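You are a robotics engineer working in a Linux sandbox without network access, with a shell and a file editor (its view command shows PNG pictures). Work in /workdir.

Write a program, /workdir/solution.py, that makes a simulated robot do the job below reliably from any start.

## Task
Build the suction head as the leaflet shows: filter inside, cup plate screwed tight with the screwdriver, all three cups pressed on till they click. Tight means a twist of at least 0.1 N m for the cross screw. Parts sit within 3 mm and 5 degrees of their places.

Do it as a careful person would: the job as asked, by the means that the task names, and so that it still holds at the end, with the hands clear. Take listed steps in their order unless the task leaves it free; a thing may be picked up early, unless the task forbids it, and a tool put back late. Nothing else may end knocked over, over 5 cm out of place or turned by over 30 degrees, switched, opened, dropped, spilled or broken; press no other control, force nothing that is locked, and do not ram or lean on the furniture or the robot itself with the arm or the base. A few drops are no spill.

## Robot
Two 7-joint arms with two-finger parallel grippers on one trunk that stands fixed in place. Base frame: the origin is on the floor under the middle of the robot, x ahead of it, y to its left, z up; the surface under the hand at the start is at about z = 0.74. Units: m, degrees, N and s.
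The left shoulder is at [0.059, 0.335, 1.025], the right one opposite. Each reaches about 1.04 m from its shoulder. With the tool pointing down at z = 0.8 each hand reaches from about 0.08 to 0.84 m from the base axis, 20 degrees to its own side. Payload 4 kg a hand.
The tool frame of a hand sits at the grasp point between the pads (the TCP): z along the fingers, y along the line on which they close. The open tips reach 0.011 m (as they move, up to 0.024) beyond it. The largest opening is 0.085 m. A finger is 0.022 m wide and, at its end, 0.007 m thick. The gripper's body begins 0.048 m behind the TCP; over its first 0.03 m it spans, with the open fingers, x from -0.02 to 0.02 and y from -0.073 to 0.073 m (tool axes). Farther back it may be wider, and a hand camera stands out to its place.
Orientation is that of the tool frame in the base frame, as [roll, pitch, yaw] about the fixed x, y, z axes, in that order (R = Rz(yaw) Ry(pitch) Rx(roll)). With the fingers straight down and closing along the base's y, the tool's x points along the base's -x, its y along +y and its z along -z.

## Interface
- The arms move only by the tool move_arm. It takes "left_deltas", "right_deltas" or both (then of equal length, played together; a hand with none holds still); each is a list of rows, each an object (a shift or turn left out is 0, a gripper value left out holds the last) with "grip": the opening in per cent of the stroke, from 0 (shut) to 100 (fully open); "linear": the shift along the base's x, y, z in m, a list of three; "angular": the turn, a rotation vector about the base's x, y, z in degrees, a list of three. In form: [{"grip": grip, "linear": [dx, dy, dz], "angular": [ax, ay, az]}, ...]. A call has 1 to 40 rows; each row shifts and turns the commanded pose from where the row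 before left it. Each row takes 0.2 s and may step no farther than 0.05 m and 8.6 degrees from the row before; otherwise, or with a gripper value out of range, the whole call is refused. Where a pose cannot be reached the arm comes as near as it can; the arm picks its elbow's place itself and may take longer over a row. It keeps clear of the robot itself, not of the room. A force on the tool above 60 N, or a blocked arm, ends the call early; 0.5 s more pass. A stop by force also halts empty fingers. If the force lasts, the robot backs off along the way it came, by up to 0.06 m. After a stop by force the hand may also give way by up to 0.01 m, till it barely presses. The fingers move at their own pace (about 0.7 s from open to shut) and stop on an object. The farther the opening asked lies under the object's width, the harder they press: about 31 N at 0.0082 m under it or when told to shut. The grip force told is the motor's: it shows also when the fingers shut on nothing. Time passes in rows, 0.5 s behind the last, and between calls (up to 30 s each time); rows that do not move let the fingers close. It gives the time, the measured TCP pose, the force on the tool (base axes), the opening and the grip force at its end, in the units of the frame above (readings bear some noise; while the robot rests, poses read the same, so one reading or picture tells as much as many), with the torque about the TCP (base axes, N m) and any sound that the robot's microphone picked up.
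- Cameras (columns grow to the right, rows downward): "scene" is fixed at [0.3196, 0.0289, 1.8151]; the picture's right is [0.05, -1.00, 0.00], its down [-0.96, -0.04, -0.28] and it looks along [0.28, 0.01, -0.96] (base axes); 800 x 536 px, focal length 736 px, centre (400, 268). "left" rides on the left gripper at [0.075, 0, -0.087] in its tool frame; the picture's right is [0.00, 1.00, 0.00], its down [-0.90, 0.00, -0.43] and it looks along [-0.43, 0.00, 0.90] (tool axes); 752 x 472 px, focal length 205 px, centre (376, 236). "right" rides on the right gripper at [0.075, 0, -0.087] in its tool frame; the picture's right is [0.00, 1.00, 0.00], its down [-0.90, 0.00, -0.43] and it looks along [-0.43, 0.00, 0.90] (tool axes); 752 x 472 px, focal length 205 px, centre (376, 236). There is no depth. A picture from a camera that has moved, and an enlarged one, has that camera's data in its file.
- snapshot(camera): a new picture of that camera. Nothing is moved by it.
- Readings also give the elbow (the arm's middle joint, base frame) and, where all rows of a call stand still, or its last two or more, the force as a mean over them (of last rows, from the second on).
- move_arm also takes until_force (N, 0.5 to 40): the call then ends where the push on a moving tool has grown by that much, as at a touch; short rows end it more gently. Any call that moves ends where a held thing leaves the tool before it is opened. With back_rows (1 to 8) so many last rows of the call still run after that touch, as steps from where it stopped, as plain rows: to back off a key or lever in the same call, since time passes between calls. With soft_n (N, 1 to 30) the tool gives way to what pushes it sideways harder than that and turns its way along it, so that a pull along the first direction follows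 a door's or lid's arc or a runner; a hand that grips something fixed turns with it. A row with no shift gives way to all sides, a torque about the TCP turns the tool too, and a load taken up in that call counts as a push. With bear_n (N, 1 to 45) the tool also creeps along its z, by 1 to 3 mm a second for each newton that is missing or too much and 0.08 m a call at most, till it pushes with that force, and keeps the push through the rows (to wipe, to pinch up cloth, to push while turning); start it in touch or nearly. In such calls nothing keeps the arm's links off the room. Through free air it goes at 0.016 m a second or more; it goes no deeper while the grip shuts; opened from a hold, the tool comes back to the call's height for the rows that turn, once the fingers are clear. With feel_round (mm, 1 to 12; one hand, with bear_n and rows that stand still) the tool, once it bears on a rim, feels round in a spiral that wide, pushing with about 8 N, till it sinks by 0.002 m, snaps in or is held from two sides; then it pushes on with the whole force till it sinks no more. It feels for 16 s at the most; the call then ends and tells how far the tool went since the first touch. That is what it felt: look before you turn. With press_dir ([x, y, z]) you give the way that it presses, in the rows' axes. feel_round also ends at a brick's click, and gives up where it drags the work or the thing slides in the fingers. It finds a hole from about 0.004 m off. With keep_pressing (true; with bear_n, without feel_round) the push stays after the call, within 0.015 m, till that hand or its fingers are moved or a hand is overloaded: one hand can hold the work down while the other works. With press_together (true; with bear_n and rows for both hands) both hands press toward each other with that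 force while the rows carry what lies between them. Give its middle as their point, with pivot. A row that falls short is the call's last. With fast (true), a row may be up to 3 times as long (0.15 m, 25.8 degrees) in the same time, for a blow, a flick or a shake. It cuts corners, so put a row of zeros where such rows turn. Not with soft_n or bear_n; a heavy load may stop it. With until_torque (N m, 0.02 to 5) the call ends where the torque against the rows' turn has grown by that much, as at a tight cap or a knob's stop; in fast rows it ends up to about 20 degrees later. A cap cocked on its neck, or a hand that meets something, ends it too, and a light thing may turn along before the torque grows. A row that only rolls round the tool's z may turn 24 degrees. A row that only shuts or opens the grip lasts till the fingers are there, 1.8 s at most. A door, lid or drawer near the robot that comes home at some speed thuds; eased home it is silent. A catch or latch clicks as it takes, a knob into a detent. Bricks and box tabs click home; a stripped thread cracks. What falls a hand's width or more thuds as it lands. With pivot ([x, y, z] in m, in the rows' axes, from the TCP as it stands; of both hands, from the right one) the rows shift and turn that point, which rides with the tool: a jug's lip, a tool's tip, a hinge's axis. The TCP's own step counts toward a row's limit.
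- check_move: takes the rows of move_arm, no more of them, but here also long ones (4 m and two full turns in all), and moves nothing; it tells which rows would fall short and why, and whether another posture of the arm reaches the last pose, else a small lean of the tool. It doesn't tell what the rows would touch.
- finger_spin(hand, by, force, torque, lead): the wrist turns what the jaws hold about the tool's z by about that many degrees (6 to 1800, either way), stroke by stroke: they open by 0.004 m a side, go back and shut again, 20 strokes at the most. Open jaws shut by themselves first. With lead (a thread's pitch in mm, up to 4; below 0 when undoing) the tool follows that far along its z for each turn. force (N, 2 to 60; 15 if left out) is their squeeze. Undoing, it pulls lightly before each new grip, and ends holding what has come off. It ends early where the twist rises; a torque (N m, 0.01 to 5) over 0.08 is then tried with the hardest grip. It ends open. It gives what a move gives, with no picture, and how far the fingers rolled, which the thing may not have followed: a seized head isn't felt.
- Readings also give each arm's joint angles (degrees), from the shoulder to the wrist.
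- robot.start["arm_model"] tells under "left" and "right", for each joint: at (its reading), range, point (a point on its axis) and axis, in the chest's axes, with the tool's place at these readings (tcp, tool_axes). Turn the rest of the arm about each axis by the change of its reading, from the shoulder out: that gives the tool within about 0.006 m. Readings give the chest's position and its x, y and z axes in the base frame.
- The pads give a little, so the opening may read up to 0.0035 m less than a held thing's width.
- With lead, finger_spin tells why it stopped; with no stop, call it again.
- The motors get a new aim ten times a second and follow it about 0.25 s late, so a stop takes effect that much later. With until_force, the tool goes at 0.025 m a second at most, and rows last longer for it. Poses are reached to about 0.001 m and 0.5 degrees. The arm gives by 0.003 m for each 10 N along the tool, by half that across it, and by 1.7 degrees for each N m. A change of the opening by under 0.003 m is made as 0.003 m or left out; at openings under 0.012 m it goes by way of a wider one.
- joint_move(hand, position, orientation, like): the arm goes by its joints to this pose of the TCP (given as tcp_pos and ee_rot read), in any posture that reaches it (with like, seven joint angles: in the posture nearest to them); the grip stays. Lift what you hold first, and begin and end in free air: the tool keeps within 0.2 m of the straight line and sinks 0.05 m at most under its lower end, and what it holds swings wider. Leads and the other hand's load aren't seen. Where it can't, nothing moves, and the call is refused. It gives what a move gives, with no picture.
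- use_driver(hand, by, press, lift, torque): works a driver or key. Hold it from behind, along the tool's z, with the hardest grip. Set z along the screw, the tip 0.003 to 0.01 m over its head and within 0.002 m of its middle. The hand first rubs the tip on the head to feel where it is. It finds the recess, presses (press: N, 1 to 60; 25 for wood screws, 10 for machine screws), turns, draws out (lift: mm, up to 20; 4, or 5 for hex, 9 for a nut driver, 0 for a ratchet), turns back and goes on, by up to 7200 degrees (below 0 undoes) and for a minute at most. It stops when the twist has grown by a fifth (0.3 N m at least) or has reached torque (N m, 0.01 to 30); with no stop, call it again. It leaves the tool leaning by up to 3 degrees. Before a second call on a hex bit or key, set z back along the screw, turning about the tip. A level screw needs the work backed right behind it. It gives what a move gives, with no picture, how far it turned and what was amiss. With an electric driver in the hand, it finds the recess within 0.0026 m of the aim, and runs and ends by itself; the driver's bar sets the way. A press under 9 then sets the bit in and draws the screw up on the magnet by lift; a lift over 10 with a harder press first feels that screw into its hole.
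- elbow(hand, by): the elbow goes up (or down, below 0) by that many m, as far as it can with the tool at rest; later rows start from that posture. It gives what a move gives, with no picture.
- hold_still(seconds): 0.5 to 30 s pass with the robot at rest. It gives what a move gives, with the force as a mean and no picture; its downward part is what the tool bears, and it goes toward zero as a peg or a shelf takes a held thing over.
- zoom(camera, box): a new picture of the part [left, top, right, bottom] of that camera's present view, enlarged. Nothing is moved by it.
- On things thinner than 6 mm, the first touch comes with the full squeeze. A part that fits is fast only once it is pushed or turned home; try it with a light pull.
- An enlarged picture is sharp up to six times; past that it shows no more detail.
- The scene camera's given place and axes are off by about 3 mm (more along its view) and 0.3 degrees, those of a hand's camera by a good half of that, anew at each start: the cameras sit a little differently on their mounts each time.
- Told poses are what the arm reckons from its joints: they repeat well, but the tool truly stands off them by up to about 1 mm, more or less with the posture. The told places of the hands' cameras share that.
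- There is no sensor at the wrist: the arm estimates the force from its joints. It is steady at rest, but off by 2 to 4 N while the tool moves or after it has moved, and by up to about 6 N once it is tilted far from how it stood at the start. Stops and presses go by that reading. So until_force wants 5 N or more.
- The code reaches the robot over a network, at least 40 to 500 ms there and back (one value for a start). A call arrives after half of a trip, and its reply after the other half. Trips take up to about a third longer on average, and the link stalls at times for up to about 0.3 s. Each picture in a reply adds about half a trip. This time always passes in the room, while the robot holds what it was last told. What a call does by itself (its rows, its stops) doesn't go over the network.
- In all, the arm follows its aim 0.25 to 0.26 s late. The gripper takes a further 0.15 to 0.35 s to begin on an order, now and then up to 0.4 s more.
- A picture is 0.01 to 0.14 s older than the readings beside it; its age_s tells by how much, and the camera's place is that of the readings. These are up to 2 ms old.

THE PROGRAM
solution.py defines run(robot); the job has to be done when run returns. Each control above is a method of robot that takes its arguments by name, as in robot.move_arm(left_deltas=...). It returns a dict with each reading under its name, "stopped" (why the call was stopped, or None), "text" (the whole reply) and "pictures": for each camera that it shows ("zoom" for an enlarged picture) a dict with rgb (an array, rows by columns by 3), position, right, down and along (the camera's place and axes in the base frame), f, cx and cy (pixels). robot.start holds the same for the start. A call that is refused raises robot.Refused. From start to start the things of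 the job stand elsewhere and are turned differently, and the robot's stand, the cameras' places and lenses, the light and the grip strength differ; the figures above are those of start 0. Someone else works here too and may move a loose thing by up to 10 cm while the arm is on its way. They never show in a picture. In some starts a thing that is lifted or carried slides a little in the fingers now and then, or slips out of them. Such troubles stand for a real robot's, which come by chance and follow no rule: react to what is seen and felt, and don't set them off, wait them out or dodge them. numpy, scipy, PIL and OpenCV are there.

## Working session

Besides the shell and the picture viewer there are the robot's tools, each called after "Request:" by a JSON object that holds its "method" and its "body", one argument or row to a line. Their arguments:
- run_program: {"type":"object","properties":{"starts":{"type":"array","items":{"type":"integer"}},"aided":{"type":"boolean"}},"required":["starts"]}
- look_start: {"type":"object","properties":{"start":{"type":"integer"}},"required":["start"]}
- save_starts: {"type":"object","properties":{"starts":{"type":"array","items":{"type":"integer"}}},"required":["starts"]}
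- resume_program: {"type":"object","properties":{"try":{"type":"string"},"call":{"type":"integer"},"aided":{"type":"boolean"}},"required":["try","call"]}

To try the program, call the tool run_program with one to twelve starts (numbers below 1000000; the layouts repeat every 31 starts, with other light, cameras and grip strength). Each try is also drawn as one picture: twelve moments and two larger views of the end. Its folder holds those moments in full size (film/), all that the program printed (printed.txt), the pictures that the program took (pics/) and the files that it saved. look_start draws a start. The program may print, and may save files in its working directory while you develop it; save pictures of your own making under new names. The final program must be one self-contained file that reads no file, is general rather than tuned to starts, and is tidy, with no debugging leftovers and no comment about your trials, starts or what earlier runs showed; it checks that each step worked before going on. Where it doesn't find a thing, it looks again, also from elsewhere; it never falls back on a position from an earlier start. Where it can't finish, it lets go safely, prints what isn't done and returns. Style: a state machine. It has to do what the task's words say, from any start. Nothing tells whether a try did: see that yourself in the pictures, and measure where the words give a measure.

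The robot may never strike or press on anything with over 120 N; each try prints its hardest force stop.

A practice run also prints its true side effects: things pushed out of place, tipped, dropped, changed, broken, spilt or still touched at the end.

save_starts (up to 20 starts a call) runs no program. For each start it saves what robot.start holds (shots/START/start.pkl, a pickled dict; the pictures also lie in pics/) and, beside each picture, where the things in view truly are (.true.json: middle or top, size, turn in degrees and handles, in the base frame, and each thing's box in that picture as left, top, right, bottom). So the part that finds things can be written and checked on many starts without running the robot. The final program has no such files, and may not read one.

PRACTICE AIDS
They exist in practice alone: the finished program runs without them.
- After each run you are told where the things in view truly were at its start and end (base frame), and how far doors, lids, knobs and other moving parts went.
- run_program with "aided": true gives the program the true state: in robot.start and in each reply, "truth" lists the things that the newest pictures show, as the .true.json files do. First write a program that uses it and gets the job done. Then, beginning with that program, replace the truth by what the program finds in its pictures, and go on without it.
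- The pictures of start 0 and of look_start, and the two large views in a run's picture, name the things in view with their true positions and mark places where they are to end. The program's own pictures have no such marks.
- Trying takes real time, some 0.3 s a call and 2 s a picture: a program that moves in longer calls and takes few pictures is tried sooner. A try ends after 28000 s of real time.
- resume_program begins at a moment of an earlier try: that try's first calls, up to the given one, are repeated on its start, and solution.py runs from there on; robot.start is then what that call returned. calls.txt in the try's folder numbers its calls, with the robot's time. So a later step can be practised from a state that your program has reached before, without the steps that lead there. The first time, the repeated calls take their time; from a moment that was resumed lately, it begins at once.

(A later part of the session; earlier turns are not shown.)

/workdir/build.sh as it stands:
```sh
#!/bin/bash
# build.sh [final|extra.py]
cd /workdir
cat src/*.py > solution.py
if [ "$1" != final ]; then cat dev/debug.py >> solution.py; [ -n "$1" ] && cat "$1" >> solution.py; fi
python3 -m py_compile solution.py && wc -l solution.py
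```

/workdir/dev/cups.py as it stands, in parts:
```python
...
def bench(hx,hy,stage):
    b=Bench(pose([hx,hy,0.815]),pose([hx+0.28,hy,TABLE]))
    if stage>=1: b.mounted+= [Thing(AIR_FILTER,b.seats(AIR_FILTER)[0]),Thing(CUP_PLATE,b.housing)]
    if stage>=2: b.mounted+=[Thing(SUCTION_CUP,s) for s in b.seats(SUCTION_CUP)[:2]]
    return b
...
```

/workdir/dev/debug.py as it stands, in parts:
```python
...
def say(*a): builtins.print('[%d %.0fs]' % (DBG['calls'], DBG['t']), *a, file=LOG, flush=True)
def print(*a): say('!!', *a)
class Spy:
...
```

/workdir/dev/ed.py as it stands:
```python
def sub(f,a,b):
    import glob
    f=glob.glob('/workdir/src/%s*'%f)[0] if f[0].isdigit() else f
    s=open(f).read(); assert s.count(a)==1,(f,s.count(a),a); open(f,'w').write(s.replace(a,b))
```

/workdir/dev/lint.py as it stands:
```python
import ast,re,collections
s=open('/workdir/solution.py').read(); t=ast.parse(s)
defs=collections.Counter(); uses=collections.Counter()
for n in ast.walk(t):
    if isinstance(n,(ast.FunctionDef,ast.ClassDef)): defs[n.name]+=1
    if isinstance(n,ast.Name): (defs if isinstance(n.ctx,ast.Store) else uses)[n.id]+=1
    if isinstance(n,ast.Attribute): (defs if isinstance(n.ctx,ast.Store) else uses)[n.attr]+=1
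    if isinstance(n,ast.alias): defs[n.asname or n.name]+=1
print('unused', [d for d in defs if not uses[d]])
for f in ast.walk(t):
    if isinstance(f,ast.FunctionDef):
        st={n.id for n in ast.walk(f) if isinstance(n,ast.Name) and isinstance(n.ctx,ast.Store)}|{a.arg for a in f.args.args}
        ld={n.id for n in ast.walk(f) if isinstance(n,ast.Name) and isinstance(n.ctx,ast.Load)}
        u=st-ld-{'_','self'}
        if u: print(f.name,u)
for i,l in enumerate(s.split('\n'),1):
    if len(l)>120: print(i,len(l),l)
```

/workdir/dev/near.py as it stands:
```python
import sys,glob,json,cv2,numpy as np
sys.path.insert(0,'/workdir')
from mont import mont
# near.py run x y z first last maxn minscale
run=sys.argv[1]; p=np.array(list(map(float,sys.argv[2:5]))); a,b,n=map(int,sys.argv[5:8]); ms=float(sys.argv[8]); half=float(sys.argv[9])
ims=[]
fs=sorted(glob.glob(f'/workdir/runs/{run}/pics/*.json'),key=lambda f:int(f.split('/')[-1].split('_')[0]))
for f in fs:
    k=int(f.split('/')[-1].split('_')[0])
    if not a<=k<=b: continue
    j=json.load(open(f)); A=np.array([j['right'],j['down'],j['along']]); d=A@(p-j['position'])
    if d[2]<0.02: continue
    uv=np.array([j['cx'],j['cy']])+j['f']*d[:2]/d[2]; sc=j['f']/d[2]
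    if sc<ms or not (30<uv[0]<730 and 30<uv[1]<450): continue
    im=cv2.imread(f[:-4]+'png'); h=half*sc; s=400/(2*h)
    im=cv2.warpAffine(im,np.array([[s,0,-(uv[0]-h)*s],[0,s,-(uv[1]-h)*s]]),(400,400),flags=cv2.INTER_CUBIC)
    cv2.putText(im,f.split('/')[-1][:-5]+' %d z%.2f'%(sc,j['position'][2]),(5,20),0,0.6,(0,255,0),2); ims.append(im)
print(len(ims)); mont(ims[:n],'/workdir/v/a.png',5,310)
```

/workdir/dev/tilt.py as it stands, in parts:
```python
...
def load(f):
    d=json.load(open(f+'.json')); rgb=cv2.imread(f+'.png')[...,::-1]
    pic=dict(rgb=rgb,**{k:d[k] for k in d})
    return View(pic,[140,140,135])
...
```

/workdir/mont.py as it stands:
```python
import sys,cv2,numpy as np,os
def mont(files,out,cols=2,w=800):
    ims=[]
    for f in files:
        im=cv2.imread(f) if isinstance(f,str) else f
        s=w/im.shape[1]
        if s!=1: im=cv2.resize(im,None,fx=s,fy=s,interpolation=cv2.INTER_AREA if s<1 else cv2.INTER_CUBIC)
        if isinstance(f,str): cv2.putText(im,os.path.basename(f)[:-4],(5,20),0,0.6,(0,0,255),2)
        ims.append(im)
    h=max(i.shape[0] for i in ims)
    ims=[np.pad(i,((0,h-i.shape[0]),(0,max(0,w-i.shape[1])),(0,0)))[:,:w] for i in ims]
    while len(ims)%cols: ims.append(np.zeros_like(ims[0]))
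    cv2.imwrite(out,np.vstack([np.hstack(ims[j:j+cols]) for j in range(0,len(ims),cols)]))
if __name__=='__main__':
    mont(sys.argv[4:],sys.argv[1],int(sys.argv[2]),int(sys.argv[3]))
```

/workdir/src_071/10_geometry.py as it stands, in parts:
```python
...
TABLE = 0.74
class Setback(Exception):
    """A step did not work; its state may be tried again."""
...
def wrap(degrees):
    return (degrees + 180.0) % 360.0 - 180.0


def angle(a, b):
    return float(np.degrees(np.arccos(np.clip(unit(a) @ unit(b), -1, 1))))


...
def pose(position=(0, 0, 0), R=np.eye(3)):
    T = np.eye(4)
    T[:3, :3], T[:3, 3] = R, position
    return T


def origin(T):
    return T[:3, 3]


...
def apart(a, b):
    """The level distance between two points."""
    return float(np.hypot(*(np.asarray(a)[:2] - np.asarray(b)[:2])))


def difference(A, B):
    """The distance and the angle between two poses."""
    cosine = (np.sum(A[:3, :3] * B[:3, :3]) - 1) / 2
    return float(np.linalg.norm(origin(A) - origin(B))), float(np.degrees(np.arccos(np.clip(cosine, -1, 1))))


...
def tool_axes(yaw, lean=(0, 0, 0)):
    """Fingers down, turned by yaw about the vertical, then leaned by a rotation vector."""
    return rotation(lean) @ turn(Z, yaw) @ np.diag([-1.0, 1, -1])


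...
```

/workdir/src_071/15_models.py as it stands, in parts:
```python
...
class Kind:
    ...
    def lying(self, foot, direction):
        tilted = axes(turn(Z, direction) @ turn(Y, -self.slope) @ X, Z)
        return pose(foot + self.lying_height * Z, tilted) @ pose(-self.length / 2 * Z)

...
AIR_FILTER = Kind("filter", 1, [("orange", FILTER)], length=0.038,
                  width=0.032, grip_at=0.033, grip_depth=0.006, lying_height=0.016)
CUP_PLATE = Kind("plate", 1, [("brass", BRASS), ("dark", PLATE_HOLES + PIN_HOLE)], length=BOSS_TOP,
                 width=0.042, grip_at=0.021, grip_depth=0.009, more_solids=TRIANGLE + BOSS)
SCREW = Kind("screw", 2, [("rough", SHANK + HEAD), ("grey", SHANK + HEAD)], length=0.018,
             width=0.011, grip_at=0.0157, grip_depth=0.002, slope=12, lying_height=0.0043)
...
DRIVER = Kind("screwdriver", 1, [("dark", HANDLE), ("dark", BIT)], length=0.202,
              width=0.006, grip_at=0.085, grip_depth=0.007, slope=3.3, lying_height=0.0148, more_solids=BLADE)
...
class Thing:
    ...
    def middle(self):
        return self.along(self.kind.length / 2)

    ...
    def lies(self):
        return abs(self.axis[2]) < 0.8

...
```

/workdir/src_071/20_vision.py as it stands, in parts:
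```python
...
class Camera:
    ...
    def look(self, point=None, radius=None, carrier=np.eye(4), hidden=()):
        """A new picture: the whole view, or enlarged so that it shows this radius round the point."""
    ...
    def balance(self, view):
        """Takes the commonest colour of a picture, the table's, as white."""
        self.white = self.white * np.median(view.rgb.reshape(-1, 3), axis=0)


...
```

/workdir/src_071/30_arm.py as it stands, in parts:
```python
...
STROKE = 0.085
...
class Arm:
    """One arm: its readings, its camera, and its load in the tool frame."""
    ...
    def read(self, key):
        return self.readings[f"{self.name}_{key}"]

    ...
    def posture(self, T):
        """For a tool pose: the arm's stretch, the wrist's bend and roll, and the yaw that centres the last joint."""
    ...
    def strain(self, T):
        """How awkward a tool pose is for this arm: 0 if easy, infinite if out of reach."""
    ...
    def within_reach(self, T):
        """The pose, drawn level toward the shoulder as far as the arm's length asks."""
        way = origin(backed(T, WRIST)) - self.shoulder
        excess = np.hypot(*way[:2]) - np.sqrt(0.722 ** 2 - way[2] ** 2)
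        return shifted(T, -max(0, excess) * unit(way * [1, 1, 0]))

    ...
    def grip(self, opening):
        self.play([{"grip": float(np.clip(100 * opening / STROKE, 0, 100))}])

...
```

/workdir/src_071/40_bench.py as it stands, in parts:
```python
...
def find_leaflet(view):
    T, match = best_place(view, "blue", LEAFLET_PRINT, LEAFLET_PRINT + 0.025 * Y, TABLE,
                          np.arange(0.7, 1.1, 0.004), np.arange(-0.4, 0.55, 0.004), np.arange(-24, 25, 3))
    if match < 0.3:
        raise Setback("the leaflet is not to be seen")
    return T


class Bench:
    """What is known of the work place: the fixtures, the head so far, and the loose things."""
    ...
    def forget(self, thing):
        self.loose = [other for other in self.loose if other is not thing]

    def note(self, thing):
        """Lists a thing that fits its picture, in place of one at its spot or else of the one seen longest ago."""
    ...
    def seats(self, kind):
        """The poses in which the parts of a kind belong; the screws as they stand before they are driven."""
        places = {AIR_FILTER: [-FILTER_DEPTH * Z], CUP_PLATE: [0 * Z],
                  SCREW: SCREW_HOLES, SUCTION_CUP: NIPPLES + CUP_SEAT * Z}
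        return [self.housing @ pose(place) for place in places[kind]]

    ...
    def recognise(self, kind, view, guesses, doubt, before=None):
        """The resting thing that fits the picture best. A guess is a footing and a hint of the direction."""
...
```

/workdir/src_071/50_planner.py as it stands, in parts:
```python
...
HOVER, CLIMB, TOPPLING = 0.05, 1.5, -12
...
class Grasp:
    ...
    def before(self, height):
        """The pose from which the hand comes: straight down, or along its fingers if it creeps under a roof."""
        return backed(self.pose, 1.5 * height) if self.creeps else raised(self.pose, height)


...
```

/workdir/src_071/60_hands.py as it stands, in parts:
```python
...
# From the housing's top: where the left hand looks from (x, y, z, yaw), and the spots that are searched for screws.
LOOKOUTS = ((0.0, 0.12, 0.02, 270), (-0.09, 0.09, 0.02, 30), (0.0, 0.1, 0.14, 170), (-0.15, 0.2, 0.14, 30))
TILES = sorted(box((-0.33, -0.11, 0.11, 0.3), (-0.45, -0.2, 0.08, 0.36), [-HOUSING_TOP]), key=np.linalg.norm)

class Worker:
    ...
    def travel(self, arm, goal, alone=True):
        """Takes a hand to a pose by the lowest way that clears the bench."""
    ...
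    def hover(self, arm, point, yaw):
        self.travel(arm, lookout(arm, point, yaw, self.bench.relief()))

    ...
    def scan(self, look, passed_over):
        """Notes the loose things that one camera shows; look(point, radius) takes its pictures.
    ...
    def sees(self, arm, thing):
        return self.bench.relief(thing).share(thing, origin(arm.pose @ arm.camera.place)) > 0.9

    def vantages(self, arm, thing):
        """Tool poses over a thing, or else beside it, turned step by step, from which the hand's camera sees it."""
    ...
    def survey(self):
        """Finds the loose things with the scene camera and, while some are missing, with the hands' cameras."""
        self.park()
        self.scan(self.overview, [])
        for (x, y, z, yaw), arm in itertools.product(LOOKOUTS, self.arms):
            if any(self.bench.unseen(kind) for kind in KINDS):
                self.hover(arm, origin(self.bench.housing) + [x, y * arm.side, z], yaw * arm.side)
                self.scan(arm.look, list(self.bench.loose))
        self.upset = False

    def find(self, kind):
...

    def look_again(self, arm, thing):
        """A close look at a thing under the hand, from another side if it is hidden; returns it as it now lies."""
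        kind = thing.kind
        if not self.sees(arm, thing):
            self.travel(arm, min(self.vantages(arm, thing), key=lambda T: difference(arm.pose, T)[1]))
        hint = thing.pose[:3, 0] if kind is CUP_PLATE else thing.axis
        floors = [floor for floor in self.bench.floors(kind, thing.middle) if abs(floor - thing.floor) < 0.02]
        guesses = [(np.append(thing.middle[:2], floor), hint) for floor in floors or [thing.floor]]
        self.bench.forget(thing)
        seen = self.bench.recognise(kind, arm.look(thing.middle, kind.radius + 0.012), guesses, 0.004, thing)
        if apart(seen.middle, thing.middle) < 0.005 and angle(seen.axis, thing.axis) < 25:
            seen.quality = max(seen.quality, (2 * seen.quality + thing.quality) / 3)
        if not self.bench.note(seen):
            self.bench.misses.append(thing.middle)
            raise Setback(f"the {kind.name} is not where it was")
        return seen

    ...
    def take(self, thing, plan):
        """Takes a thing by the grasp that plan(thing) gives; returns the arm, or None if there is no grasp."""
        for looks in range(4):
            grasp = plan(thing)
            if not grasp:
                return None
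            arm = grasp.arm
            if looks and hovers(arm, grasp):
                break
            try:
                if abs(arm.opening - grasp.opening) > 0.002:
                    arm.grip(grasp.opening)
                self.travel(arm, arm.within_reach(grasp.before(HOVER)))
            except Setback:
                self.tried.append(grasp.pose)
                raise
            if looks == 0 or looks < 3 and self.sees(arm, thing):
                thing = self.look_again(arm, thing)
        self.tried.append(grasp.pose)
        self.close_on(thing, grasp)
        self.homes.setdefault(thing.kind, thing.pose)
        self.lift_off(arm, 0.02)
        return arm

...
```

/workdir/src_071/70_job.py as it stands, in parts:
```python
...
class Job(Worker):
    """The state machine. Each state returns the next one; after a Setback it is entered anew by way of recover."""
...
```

View /workdir/v/a.png

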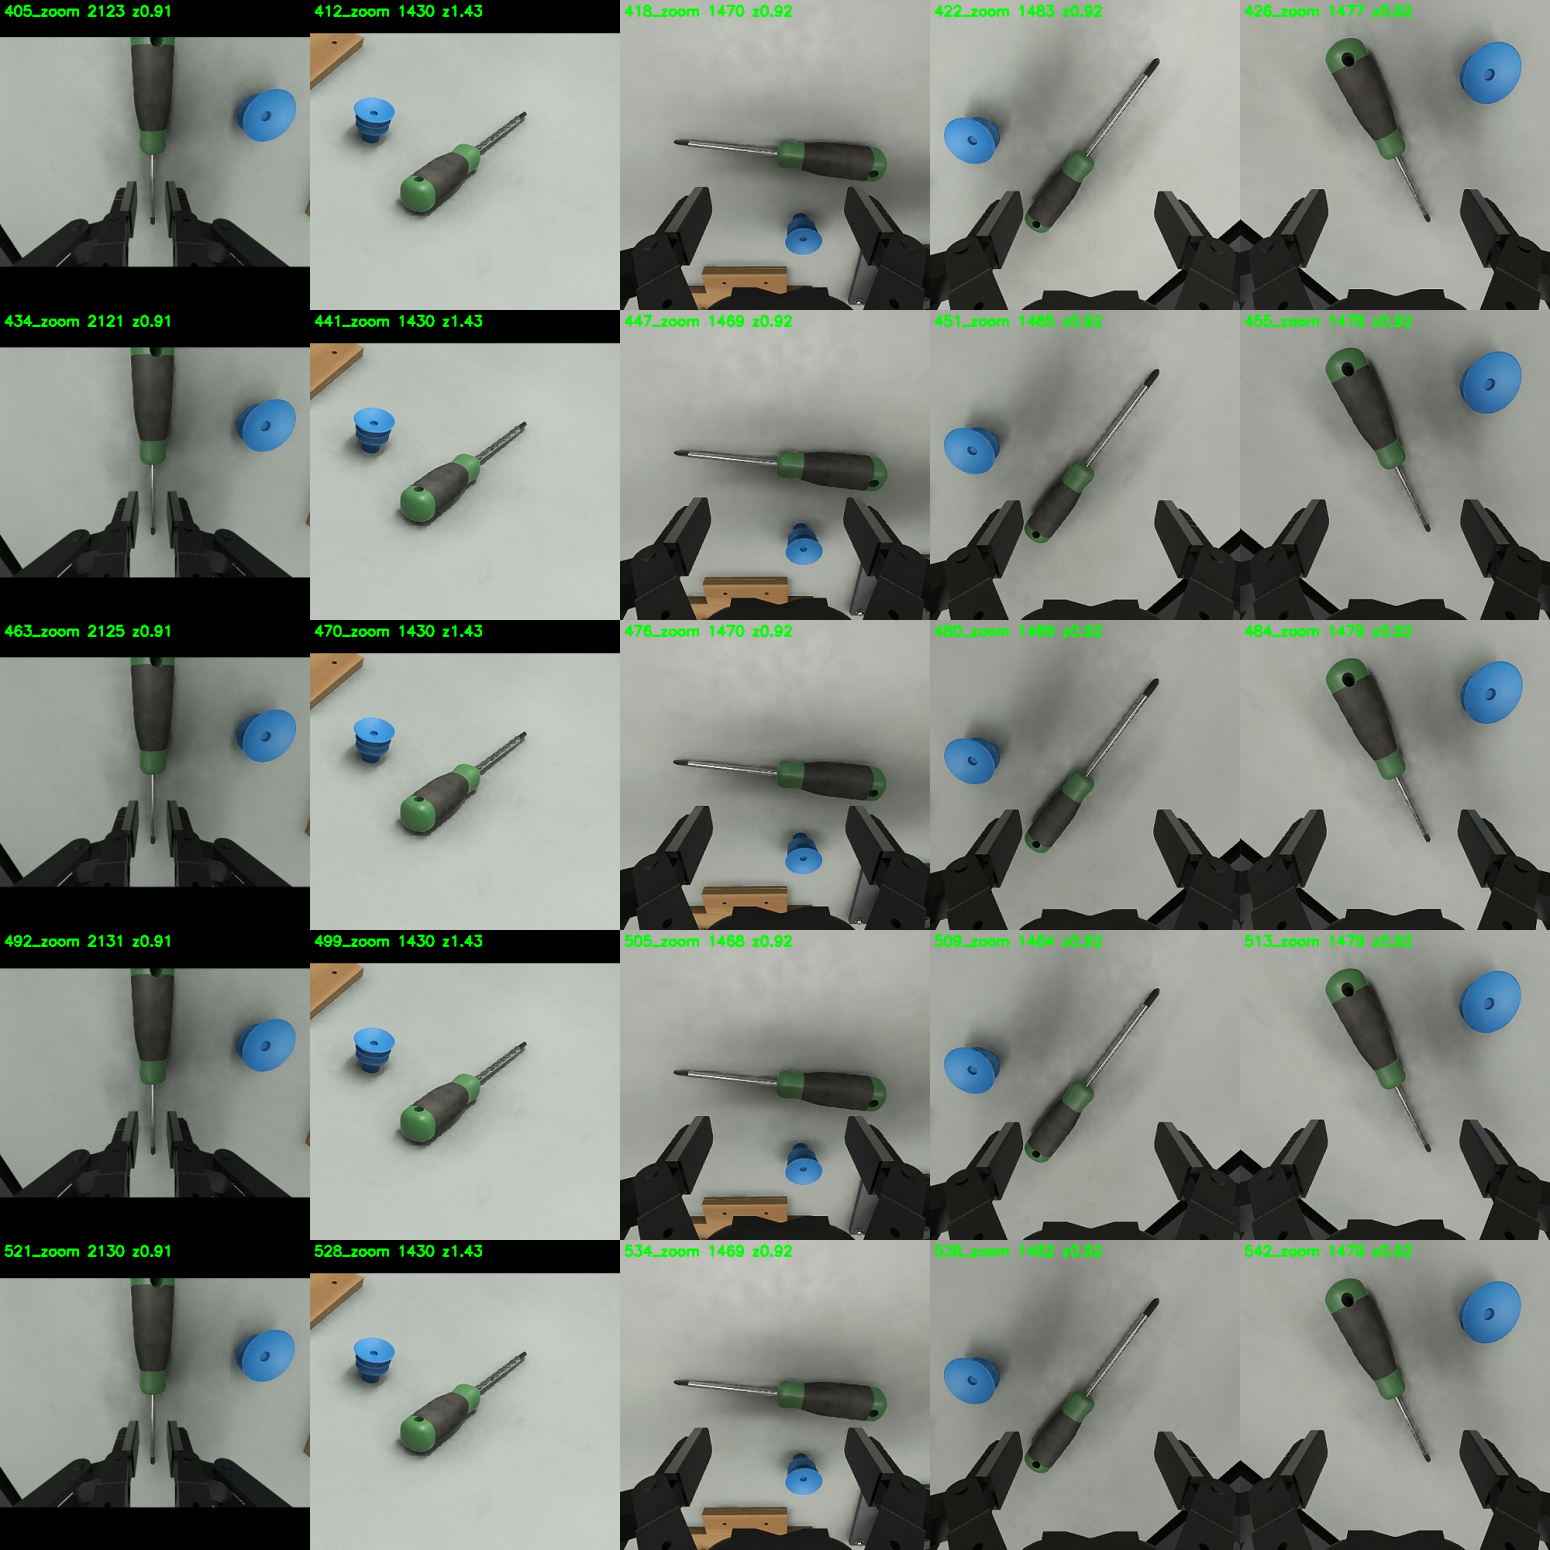

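```bash
cd /workdir && cat > /tmp/e.py <<'P'
exec(open('/workdir/dev/ed.py').read())
sub('60','''LOOKOUTS = ((0.0, 0.12, 0.02, 270), (-0.09, 0.09, 0.02, 30), (0.0, 0.1, 0.14, 170), (-0.15, 0.2, 0.14, 30))
''','''LOOKOUTS = ((0.0, 0.12, 0.02, 270), (-0.09, 0.09, 0.02, 30), (0.0, 0.1, 0.14, 170), (-0.15, 0.2, 0.14, 30),
            (-0.26, 0.08, 0.17, 15), (-0.24, 0.25, 0.17, 90))
''')
sub('60','''                self.hover(arm, origin(self.bench.housing) + [x, y * arm.side, z], yaw * arm.side)
                self.scan(arm.look, list(self.bench.loose))
''','''                self.hover(arm, origin(self.bench.housing) + [x, y * arm.side, z], yaw * arm.side)
                arm.grip(STROKE)
                self.scan(arm.look, list(self.bench.loose))
''')
sub('60','''    def look_again(self, arm, thing):
        """A close look at a thing under the hand, from another side if it is hidden; returns it as it now lies."""
        kind = thing.kind
        if not self.sees(arm, thing):
            self.travel(arm, min(self.vantages(arm, thing), key=lambda T: difference(arm.pose, T)[1]))
        hint = thing.pose[:3, 0] if kind is CUP_PLATE else thing.axis
        floors = [floor for floor in self.bench.floors(kind, thing.middle) if abs(floor - thing.floor) < 0.02]
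        guesses = [(np.append(thing.middle[:2], floor), hint) for floor in floors or [thing.floor]]
        self.bench.forget(thing)
        seen = self.bench.recognise(kind, arm.look(thing.middle, kind.radius + 0.012), guesses, 0.004, thing)
        if apart(seen.middle, thing.middle) < 0.005 and angle(seen.axis, thing.axis) < 25:
            seen.quality = max(seen.quality, (2 * seen.quality + thing.quality) / 3)
        if not self.bench.note(seen):
''','''    def close_look(self, arm, thing):
        """The thing as the hand's camera shows it; it counts for more if it lies as it was seen before."""
        kind = thing.kind
        hint = thing.pose[:3, 0] if kind is CUP_PLATE else thing.axis
        floors = [floor for floor in self.bench.floors(kind, thing.middle) if abs(floor - thing.floor) < 0.02]
        guesses = [(np.append(thing.middle[:2], floor), hint) for floor in floors or [thing.floor]]
        seen = self.bench.recognise(kind, arm.look(thing.middle, kind.radius + 0.012), guesses, 0.004, thing)
        if apart(seen.middle, thing.middle) < 0.005 and angle(seen.axis, thing.axis) < 25:
            seen.quality = max(seen.quality, (2 * seen.quality + thing.quality) / 3)
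        return seen

    def look_again(self, arm, thing):
        """Looks at a thing under the hand and, if it does not show, from a free spot; returns it as it now lies."""
        seen = self.close_look(arm, thing) if self.sees(arm, thing) else None
        if not seen or seen.quality < Bench.LEAST_QUALITY[thing.kind]:
            self.travel(arm, min(self.vantages(arm, thing), key=lambda T: difference(arm.pose, T)[1]))
            arm.grip(STROKE)
            seen = self.close_look(arm, thing)
        self.bench.forget(thing)
        if not self.bench.note(seen):
''')
sub('60','''            raise Setback(f"the {kind.name} is not where it was")''','''            raise Setback(f"the {thing.kind.name} is not where it was")''')
sub('60','''                self.travel(arm, arm.within_reach(grasp.before(HOVER)))
            except Setback:
                self.tried.append(grasp.pose)
                raise
            if looks == 0 or looks < 3 and self.sees(arm, thing):
                thing = self.look_again(arm, thing)
''','''                self.travel(arm, arm.within_reach(grasp.before(HOVER)))
                if looks == 0 or looks < 3 and self.sees(arm, thing):
                    thing = self.look_again(arm, thing)
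            except Setback:
                self.tried.append(grasp.pose)
                raise
''')
P
python3 /tmp/e.py && cat > /tmp/t.py <<'P'
exec(open('/workdir/dev/lib.py').read())
def mk(side):
    a=Arm.__new__(Arm); a.side=side; a.shoulder=np.array([0.059,0.335*side,1.025]); return a
for L in LOOKOUTS:
  for side in (1,-1):
    a=mk(side); out=[]
    for hx in (0.6,0.65):
        for hy in (-0.01,0.09,0.19):
            T=pose([hx+L[0],hy+L[1]*side,0.815+L[2]],tool_axes(L[3]*side)); p=a.posture(T)
            out.append('%.1f(%.2f b%.0f j%.0f)'%(a.strain(T),p[0],p[1],abs(wrap(L[3]*side-p[3]))))
    print(L,side,*out)
P
python3 /tmp/t.py; python3 dev/near.py 072_start313 0.6 0.05 0.75 315 398 20 500 0.12
```

```text
(0.0, 0.12, 0.02, 270) 1 1.0(0.60 b60 j130) 0.3(0.57 b55 j120) 0.0(0.55 b54 j110) 0.9(0.64 b67 j128) 0.3(0.62 b62 j119) 0.0(0.60 b60 j109)
(0.0, 0.12, 0.02, 270) -1 0.9(0.59 b58 j128) 1.4(0.63 b65 j136) 1.9(0.69 b76 j144) 0.7(0.64 b66 j126) 1.3(0.68 b73 j134) inf(0.73 b89 j141)
(-0.09, 0.09, 0.02, 30) 1 0.0(0.53 b51 j104) 0.0(0.49 b46 j114) 0.9(0.47 b44 j126) 0.0(0.57 b56 j106) 0.1(0.54 b51 j116) 0.8(0.52 b49 j127)
(-0.09, 0.09, 0.02, 30) -1 0.0(0.52 b50 j105) 0.0(0.57 b56 j96) 0.0(0.64 b66 j89) 0.0(0.57 b55 j108) 0.0(0.61 b62 j99) 0.0(0.67 b73 j92)
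(0.0, 0.1, 0.14, 170) 1 0.0(0.64 b77 j31) 0.0(0.61 b73 j22) 0.0(0.59 b71 j12) 0.0(0.68 b85 j30) 0.0(0.65 b80 j21) 0.0(0.64 b77 j11)
(0.0, 0.1, 0.14, 170) -1 0.0(0.63 b76 j30) 0.0(0.68 b84 j38) inf(0.73 b100 j45) 0.0(0.68 b84 j28) 1.7(0.72 b94 j36) inf(0.77 b108 j43)
(-0.15, 0.2, 0.14, 30) 1 0.0(0.48 b60 j113) 0.8(0.46 b59 j126) 1.7(0.46 b59 j141) 0.0(0.52 b64 j115) 0.8(0.50 b62 j127) 1.7(0.50 b62 j140)
(-0.15, 0.2, 0.14, 30) -1 0.0(0.48 b60 j115) 0.0(0.51 b63 j103) 0.0(0.56 b67 j93) 0.1(0.52 b63 j117) 0.0(0.55 b66 j106) 0.0(0.60 b72 j97)
(-0.26, 0.08, 0.17, 15) 1 0.0(0.47 b64 j105) 0.2(0.42 b62 j118) 1.3(0.39 b61 j135) 0.0(0.50 b66 j109) 0.4(0.46 b63 j122) 1.5(0.43 b62 j137)
(-0.26, 0.08, 0.17, 15) -1 0.0(0.46 b63 j107) 0.0(0.52 b67 j97) 0.0(0.59 b74 j90) 0.0(0.49 b65 j111) 0.0(0.55 b70 j102) 0.0(0.62 b77 j95)
(-0.24, 0.25, 0.17, 90) 1 0.0(0.42 b62 j55) 0.0(0.40 b61 j74) 0.0(0.42 b62 j92) 0.0(0.45 b63 j58) 0.0(0.44 b63 j74) 0.0(0.45 b63 j90)
(-0.24, 0.25, 0.17, 90) -1 0.0(0.41 b62 j59) 0.0(0.44 b62 j43) 0.0(0.49 b65 j31) 0.0(0.45 b63 j61) 0.0(0.48 b64 j47) 0.0(0.52 b67 j35)
4
```

View /workdir/v/a.png

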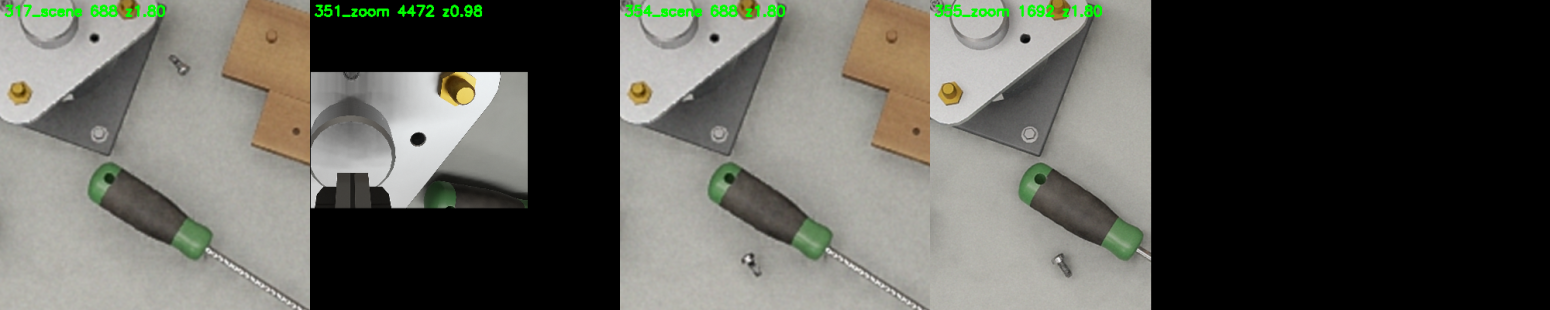

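```bash
cd /workdir && python3 dev/near.py 072_start313 0.515 0.02 0.744 354 404 15 1500 0.035; sed -n '361,396p' runs/072_start313/calls.txt | tr '\n' ';'; for n in $(ls runs/072_start313/pics | grep json | sort -n | awk -F_ '$1>=354 && $1<=404'); do echo $n $(python3 -c "
import json;j=json.load(open('runs/072_start313/pics/$n'));print(j['position'],j['along'],j['right'])"); done
```

```text
8
361 583.4 s snapshot;362 583.7 s zoom;363 583.9 s zoom;364 585.2 s move_arm;365 585.5 s check_move;366 589.1 s move_arm;367 590.3 s hold_still;368 590.4 s zoom;369 590.7 s check_move;370 592.3 s move_arm;371 593.5 s hold_still;372 593.6 s zoom;373 600.3 s move_arm;374 600.5 s check_move;375 604.3 s move_arm;376 604.5 s check_move;377 609.3 s move_arm;378 609.6 s check_move;379 616.6 s move_arm;380 617.8 s hold_still;381 617.9 s zoom;382 620.8 s move_arm;383 622.0 s hold_still;384 622.1 s check_move;385 622.4 s check_move;386 626.3 s move_arm;387 626.5 s check_move;388 630.2 s move_arm;389 631.4 s hold_still;390 631.5 s zoom;391 631.8 s zoom;392 632.2 s check_move;393 636.0 s move_arm;394 636.1 s snapshot;395 636.4 s zoom;396 636.6 s zoom;354_scene.json [0.3862, -0.0721, 1.7999] [0.3221, 0.1134, -0.9399] [0.332, -0.9433, 0.0]
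355_zoom.json [0.3862, -0.0721, 1.7999] [0.3221, 0.1134, -0.9399] [0.332, -0.9433, 0.0]
356_zoom.json [0.3862, -0.0721, 1.7999] [0.3221, 0.1134, -0.9399] [0.332, -0.9433, 0.0]
361_zoom.json [0.4378, 0.0156, 0.9121] [0.4299, 0.0617, -0.9008] [-0.1524, 0.9883, -0.005]
365_zoom.json [0.5594, -0.0314, 0.9125] [-0.2697, 0.3352, -0.9028] [-0.7839, -0.6208, 0.0036]
369_zoom.json [0.5392, 0.0967, 0.9129] [-0.1533, -0.3994, -0.9039] [0.933, -0.3599, 0.0007]
377_zoom.json [0.4188, 0.0351, 0.8888] [0.5758, -0.0414, -0.8165] [0.0746, 0.9973, 0.002]
398_zoom.json [0.7239, 0.1387, 0.9825] [-0.4288, -0.0028, -0.9034] [-0.0001, -1.0, 0.0031]
399_zoom.json [0.724, 0.1387, 0.9824] [-0.4288, -0.0028, -0.9034] [0.0, -1.0, 0.0031]
402_scene.json [0.3862, -0.0721, 1.7999] [0.3221, 0.1134, -0.9399] [0.332, -0.9433, 0.0]
403_zoom.json [0.3862, -0.0721, 1.7999] [0.3221, 0.1134, -0.9399] [0.332, -0.9433, 0.0]
404_zoom.json [0.3862, -0.0721, 1.7999] [0.3221, 0.1134, -0.9399] [0.332, -0.9433, 0.0]
```

View /workdir/v/a.png

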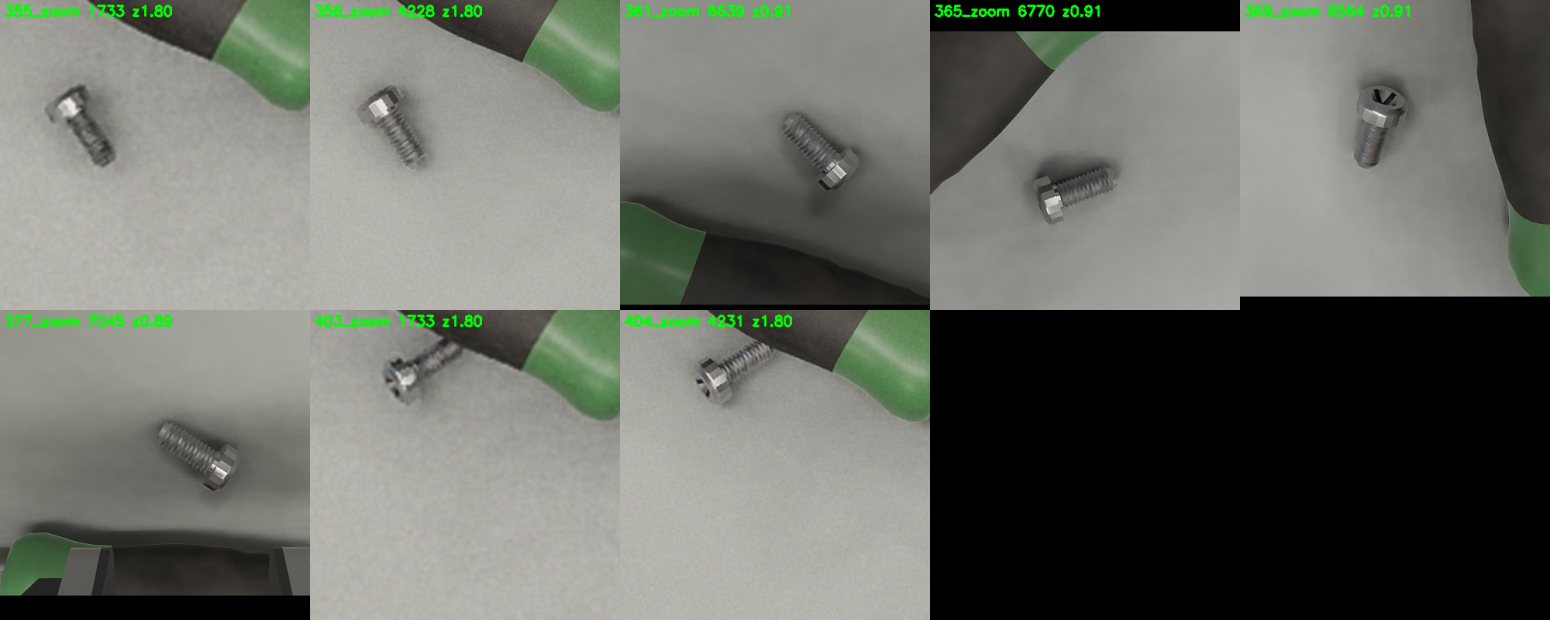

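```bash
cd /workdir && cat > /tmp/x.py <<'P'
def run(robot):
    job = Job(Spy(robot)); first = robot.start['t'] < 700
    def find_fixtures():
        job.scene.balance(job.scene.look(np.array([0.5, 0.05, TABLE]), 0.15))
        H = pose([0.65, 0.14, 0.815]) if first else pose([0.6, 0.19, 0.815])
        b = job.bench = Bench(H, find_leaflet(job.scene.look()))
        b.mounted = [Thing(AIR_FILTER, b.seats(AIR_FILTER)[0]), Thing(CUP_PLATE, H)]
        job.felt_home[CUP_PLATE] = [H]; job.upset = True
        if first:
            job.take_driver = lambda: say('DONE screws')
            return job.stand_screw
        b.mounted += [Thing(SCREW, s) for s in b.seats(SCREW)]
        job.homes[DRIVER] = DRIVER.lying(np.array([0.401, 0.064, TABLE]), 76)
        job.tighten = lambda: say('DONE driver')
        return job.take_driver
    job.find_fixtures = find_fixtures; job.PATIENCE = 4
    try: job.run()
    except Exception: say('!! CRASH', traceback.format_exc()[-1500:]); builtins.print('CRASH')
P
./build.sh /tmp/x.py; sed -n '358,361p' runs/072_start313/calls.txt;  sed -n '516,520p' runs/072_start329/calls.txt
```

```text
2370 solution.py
358 579.1 s zoom
359 579.5 s check_move
360 583.3 s move_arm
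361 583.4 s snapshot
516 878.9 s check_move
517 879.3 s check_move
518 883.2 s move_arm
519 883.4 s snapshot
520 884.0 s check_move
```

Request:
{"method": "resume_program", "body": {
  "try": "072_start313",
  "call": 360,
  "aided": true
}}

```text
start 313: the program ran to its end; ended at 624 s after 35 calls; force stops 1, the hardest at 60 N; side effects: none; picture: runs/073_start313/film.png
truly, at the start (base frame, m): air filter middle [0.772, 0.293, 0.759], turned 48.0 degrees; cup plate middle [0.628, 0.445, 0.755], turned 131.0 degrees; cross screw middle [0.758, -0.256, 0.744], turned -113.0 degrees; cross screw middle [0.674, 0.021, 0.744], turned 75.0 degrees; suction cup middle [0.655, -0.232, 0.758], turned -112.0 degrees; suction cup middle [0.498, 0.16, 0.758], turned -53.0 degrees; suction cup middle [0.772, -0.203, 0.758], turned 158.0 degrees; cross screwdriver middle [0.543, -0.021, 0.755], turned -102.0 degrees
truly, at the end (base frame, m): cup plate middle [0.635, 0.14, 0.83], turned -90.0 degrees; cross screw middle [0.65, 0.175, 0.824], turned 90.0 degrees; cross screw middle [0.531, 0.028, 0.744], turned 66.0 degrees; suction cup middle [0.655, -0.232, 0.758], turned -112.0 degrees; suction cup middle [0.498, 0.16, 0.758], turned -53.0 degrees; suction cup middle [0.772, -0.203, 0.758], turned 158.0 degrees
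CRASH
```

Request:
{"method": "resume_program", "body": {
  "try": "072_start329",
  "call": 518,
  "aided": true
}}

```text
start 329: the program ran to its end; ended at 933 s after 35 calls; force stops 0; side effects: none; picture: runs/074_start329/film.png
truly, at the start (base frame, m): air filter middle [0.566, 0.301, 0.759], turned 124.0 degrees; cup plate middle [0.439, 0.336, 0.755], turned 165.0 degrees; cross screw middle [0.716, 0.045, 0.744], turned -25.0 degrees; cross screw middle [0.502, 0.204, 0.744], turned 116.0 degrees; suction cup middle [0.698, 0.287, 0.758], turned -128.0 degrees; suction cup middle [0.641, -0.029, 0.77], turned 100.0 degrees; suction cup middle [0.665, -0.185, 0.758], turned 33.0 degrees; cross screwdriver middle [0.401, 0.064, 0.755], turned -104.0 degrees
truly, at the end (base frame, m): cup plate middle [0.585, 0.19, 0.83], turned -91.0 degrees; cross screw middle [0.6, 0.155, 0.824], turned -32.0 degrees; cross screw middle [0.6, 0.225, 0.824], turned -63.0 degrees; suction cup middle [0.698, 0.287, 0.758], turned -128.0 degrees; suction cup middle [0.641, -0.029, 0.77], turned 100.0 degrees; suction cup middle [0.665, -0.185, 0.758], turned 33.0 degrees; short divider middle [0.465, -0.885, 0.769], turned -90.0 degrees
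CRASH
```

```bash
cd /workdir && tail -12 runs/073_start313/log.txt | cut -c1-200
```

```text
    following = state()
  File "solution.py", line 2233, in g
    if before: before(self, *a, **k)
               ~~~~~~^^^^^^^^^^^^^^^
  File "solution.py", line 2293, in <lambda>
    for _n in STATES: wrap_method(Job, _n, lambda s, _n=_n: dump(s, _n))
                                                            ~~~~^^^^^^^
  File "solution.py", line 2290, in dump
    pickle.dump(dict(job=d, cams=cams, loads=[enc(a.load) for a in job.arms], state=name, parkings=[a.parking for a in job.arms]), open('states/%d_%s.pkl' % (DBG['calls'], name), 'wb'))
    ~~~~~~~~~~~^^^^^^^^^^^^^^^^^^^^^^^^^^^^^^^^^^^^^^^^^^^^^^^^^^^^^^^^^^^^^^^^^^^^^^^^^^^^^^^^^^^^^^^^^^^^^^^^^^^^^^^^^^^^^^^^^^^^^^^^^^^^^^^^^^^^^^^^^^^^^^^^^^^^^^^^^^^^^^^^^^^^^^^^^^
AttributeError: Can't get local object 'run.<locals>.find_fixtures'
```

```bash
cd /workdir && echo 'def dump(job, name): say("STATE", name)' >> /tmp/x.py && ./build.sh /tmp/x.py
```

```text
2371 solution.py
```

Request:
{"method": "resume_program", "body": {
  "try": "072_start313",
  "call": 360,
  "aided": true
}}

```text
start 313: the program ran to its end; ended at 940 s after 200 calls; force stops 0; side effects: none; picture: runs/075_start313/film.png
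truly, at the start (base frame, m): air filter middle [0.772, 0.293, 0.759], turned 48.0 degrees; cup plate middle [0.628, 0.445, 0.755], turned 131.0 degrees; cross screw middle [0.758, -0.256, 0.744], turned -113.0 degrees; cross screw middle [0.674, 0.021, 0.744], turned 75.0 degrees; suction cup middle [0.655, -0.232, 0.758], turned -112.0 degrees; suction cup middle [0.498, 0.16, 0.758], turned -53.0 degrees; suction cup middle [0.772, -0.203, 0.758], turned 158.0 degrees; cross screwdriver middle [0.543, -0.021, 0.755], turned -102.0 degrees
truly, at the end (base frame, m): cup plate middle [0.635, 0.14, 0.83], turned -90.0 degrees; cross screw middle [0.65, 0.105, 0.824], turned 60.0 degrees; suction cup middle [0.655, -0.232, 0.758], turned -112.0 degrees; suction cup middle [0.498, 0.16, 0.758], turned -53.0 degrees; suction cup middle [0.772, -0.203, 0.758], turned 158.0 degrees; cross screwdriver middle [0.542, -0.02, 0.755], turned -108.0 degrees; leaflet middle [0.939, 0.193, 0.873], turned -89.0 degrees
```

Request:
{"method": "resume_program", "body": {
  "try": "072_start329",
  "call": 518,
  "aided": true
}}

```text
start 329: the program ran to its end; ended at 1254 s after 194 calls; force stops 0; side effects: sh driver is still touched; picture: runs/076_start329/film.png
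truly, at the start (base frame, m): air filter middle [0.566, 0.301, 0.759], turned 124.0 degrees; cup plate middle [0.439, 0.336, 0.755], turned 165.0 degrees; cross screw middle [0.716, 0.045, 0.744], turned -25.0 degrees; cross screw middle [0.502, 0.204, 0.744], turned 116.0 degrees; suction cup middle [0.698, 0.287, 0.758], turned -128.0 degrees; suction cup middle [0.641, -0.029, 0.77], turned 100.0 degrees; suction cup middle [0.665, -0.185, 0.758], turned 33.0 degrees; cross screwdriver middle [0.401, 0.064, 0.755], turned -104.0 degrees
truly, at the end (base frame, m): cup plate middle [0.585, 0.19, 0.83], turned -91.0 degrees; cross screw middle [0.6, 0.155, 0.824], turned -32.0 degrees; cross screw middle [0.6, 0.225, 0.824], turned -63.0 degrees; suction cup middle [0.698, 0.287, 0.758], turned -128.0 degrees; suction cup middle [0.641, -0.029, 0.77], turned 100.0 degrees; suction cup middle [0.665, -0.185, 0.758], turned 33.0 degrees; cross screwdriver middle [0.423, 0.016, 0.875], turned -85.0 degrees
```

```bash
cd /workdir; cut -c1-170 runs/075_start313/log.txt | tail -50; cut -c1-170 runs/076_start329/log.txt | tail -40
```

```text
[14 598s] calibrated left [ 0.6716 -0.8086 -0.3269] [-41.3, 21.2, -30.8, 125.5, 17.9, 37.4, 147.8]
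[29 617s] calibrated right [ 0.1041 -0.6323 -2.2744] [-41.1, 21.1, -30.4, 125.6, 17.5, 37.3, 148.4]
[35 623s] STATE stand_screw
[39 629s]   fit in confirm q0.70 moved [-0.1 -0.9  0. ] [0. 0. 0.] to [0.6499 0.1741 0.815 ]
[40 629s]   fit in confirm q0.29 moved [4.2 2.9 0. ] [0. 0. 0.] to [0.6542 0.1079 0.815 ]
[44 633s]   see(scene) cup q0.74 at [ 0.658  -0.2262  0.758 ] tilt 0 | off [3.  5.8 0. ] tilt 0 yaw -112.0
[45 633s]   see(scene) cup q0.73 at [0.5001 0.1686 0.758 ] tilt 0 | off [2.1 8.6 0. ] tilt 0 yaw -53.0
[46 633s]   see(scene) cup q0.74 at [ 0.7759 -0.1971  0.758 ] tilt 0 | off [3.9 5.9 0. ] tilt 0 yaw 158.0
[47 633s]   see(scene) screwdriver q0.60 at [ 0.5445 -0.0125  0.7548] tilt 87
[49 633s]   see(scene) screw q0.60 at [0.5328 0.0356 0.7443] tilt 78 | off [1.8 7.6 0.3] tilt 78 yaw 66.0
[62 659s]   !! lean cup q0.55 at [ 0.7729 -0.2025  0.758 ] tilt 0 | off [0.9 0.5 0. ] tilt 0 yaw 158.0 cpu 12
[75 694s]   !! lean cup q0.61 at [ 0.6555 -0.2314  0.758 ] tilt 0 | off [0.5 0.6 0. ] tilt 0 yaw -112.0 cpu 11
[90 727s]   !! lean cup q0.74 at [0.4974 0.1591 0.758 ] tilt 0 | off [-0.6 -0.9  0. ] tilt 0 yaw -53.0 cpu 11
[110 774s]   !! lean screwdriver q0.48 at [ 0.5428 -0.0198  0.7548] tilt 87 | off [-0.2  1.2 -0.2] tilt 0 yaw -102.0 cpu 17
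[118 803s]   see(hand) screw q0.50 at [0.5304 0.0277 0.7443] tilt 78 | off [-0.6 -0.3  0.3] tilt 78 yaw 66.0
[123 811s]   see(hand) screw q0.62 at [0.5308 0.0281 0.7443] tilt 78 | off [-0.2  0.1  0.3] tilt 78 yaw 66.0
[123 811s]  grasp screw right [0.5189 0.0308 0.7658] yaw -6 lean 10@174 open 0.023 cost 4.7
[140 838s]   closed 0.0112 off [0.7 0.5 1. ] q [28.2, 53.3, -24.7, 84.1, 39.8, 44.9, 103.5]
[150 861s]  put down [0.4412 0.0756 0.8164] yaw -178 lean 8@-33
[154 866s]   see(scene) cup q0.73 at [0.5001 0.1686 0.758 ] tilt 0 | off [2.1 8.6 0. ] tilt 0 yaw -53.0
[156 866s]   see(scene) screw q0.64 at [0.4328 0.0866 0.7443] tilt 78 | off [1.8 7.6 0.3] tilt 78 yaw -78.0
[161 875s]   see(hand) screw q0.54 at [0.4322 0.0796 0.7443] tilt 78 | off [1.2 0.6 0.3] tilt 78 yaw -78.0
[161 875s]  grasp screw right [0.4447 0.0735 0.765 ] yaw 154 lean 0@-180 open 0.018 cost 1.9
[176 898s]   closed 0.0104 off [-0.   0.3  1.7] q [58.9, 52.1, 22.6, 82.8, -23.3, 49.5, -54.9]
[183 914s]   load screw q0.47 at [0.6497 0.105  0.8402] tilt 2 | off [-0.3 -0.   1.2] tilt 2 yaw 60.0 moved [-1.9  0.1  0.6] [-1.1 -0.6 -1.5] open 0.0104
[183 914s]   fit in bring q0.78 moved [0.1 1.  0. ] [0. 0. 0.] to [0.6501 0.106  0.817 ]
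[183 914s]  set_in [0.6461 0.0891 0.8456] yaw -105 lean 79@-104 q [-21.0, 97.5, -79.7, 87.0, 18.7, 7.7, 80.1]
[189 924s]    poke False [-0.1 -0.5 -1.6] [0.4, -1.3, 0.8]
[193 929s] STATE stand_screw
[199 939s]   fit in confirm q0.69 moved [-0. -1.  0.] [0. 0. 0.] to [0.65  0.174 0.815]
[200 939s]   fit in confirm q0.71 moved [-0. -1.  0.] [0. 0. 0.] to [0.65  0.104 0.815]
[200 939s] DONE screws
[14 901s] calibrated left [-1.3552  0.4492  0.1617] [-41.4, 21.4, -31.0, 125.4, 18.0, 37.6, 147.7]
[29 925s] calibrated right [ 0.1427 -1.0192  0.0567] [-41.9, 21.4, -31.3, 125.4, 17.9, 37.4, 148.2]
[35 932s] STATE take_driver
[37 932s]   see(scene) cup q0.84 at [ 0.6407 -0.0244  0.77  ] tilt 0 | off [-0.3  4.6  0. ] tilt 0 yaw 100.0
[38 932s]   see(scene) cup q0.78 at [ 0.6651 -0.18    0.758 ] tilt 0 | off [0.1 5.  0. ] tilt 0 yaw 33.0
[39 932s]   see(scene) cup q0.77 at [0.6969 0.2912 0.758 ] tilt 0 | off [-1.1  4.2  0. ] tilt 0 yaw -128.0
[52 958s]   !! lean cup q0.80 at [ 0.6415 -0.0289  0.77  ] tilt 0 | off [0.5 0.1 0. ] tilt 0 yaw 100.0 cpu 11
[65 995s]   !! lean cup q0.73 at [ 0.6656 -0.1851  0.758 ] tilt 0 | off [ 0.6 -0.1  0. ] tilt 0 yaw 33.0 cpu 11
[80 1031s]   !! lean cup q0.74 at [0.698  0.2871 0.758 ] tilt 0 | off [0.  0.1 0. ] tilt 0 yaw -128.0 cpu 11
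[142 1145s]   see(hand) screwdriver q0.53 at [ 0.3223 -0.0024  0.7548] tilt 87 | off [-1.7 -1.4  3.8] tilt 115 yaw -31.0
[157 1172s]   !! lean screwdriver q0.54 at [ 0.3229 -0.0035  0.7548] tilt 87 | off [-1.1 -2.5  3.8] tilt 115 yaw -31.0 cpu 17
[162 1196s]   see(hand) screwdriver q0.57 at [ 0.3246 -0.0052  0.7548] tilt 87 | off [ 0.6 -4.2  3.8] tilt 115 yaw -31.0
[162 1196s]  grasp screwdriver right [ 0.3378 -0.0142  0.7708] yaw -34 lean 0@-180 open 0.022 cost -1.0
[175 1217s]   closed 0.006 off [-0.4  0.4 -0. ] q [26.6, 44.2, -32.7, 110.2, 38.5, 37.1, 62.2]
[184 1235s]   fit in <lambda> q0.59 moved [-1.6  2.5  0.4] [ 0.4 -0.5  0.5] to [0.4181 0.0206 0.8827]
[194 1254s] DONE driver
```

```bash
cd /workdir && ./build.sh final && python3 dev/lint.py && rm -rf src_077 && cp -r src src_077
```

```text
2155 solution.py
unused ['_']
```

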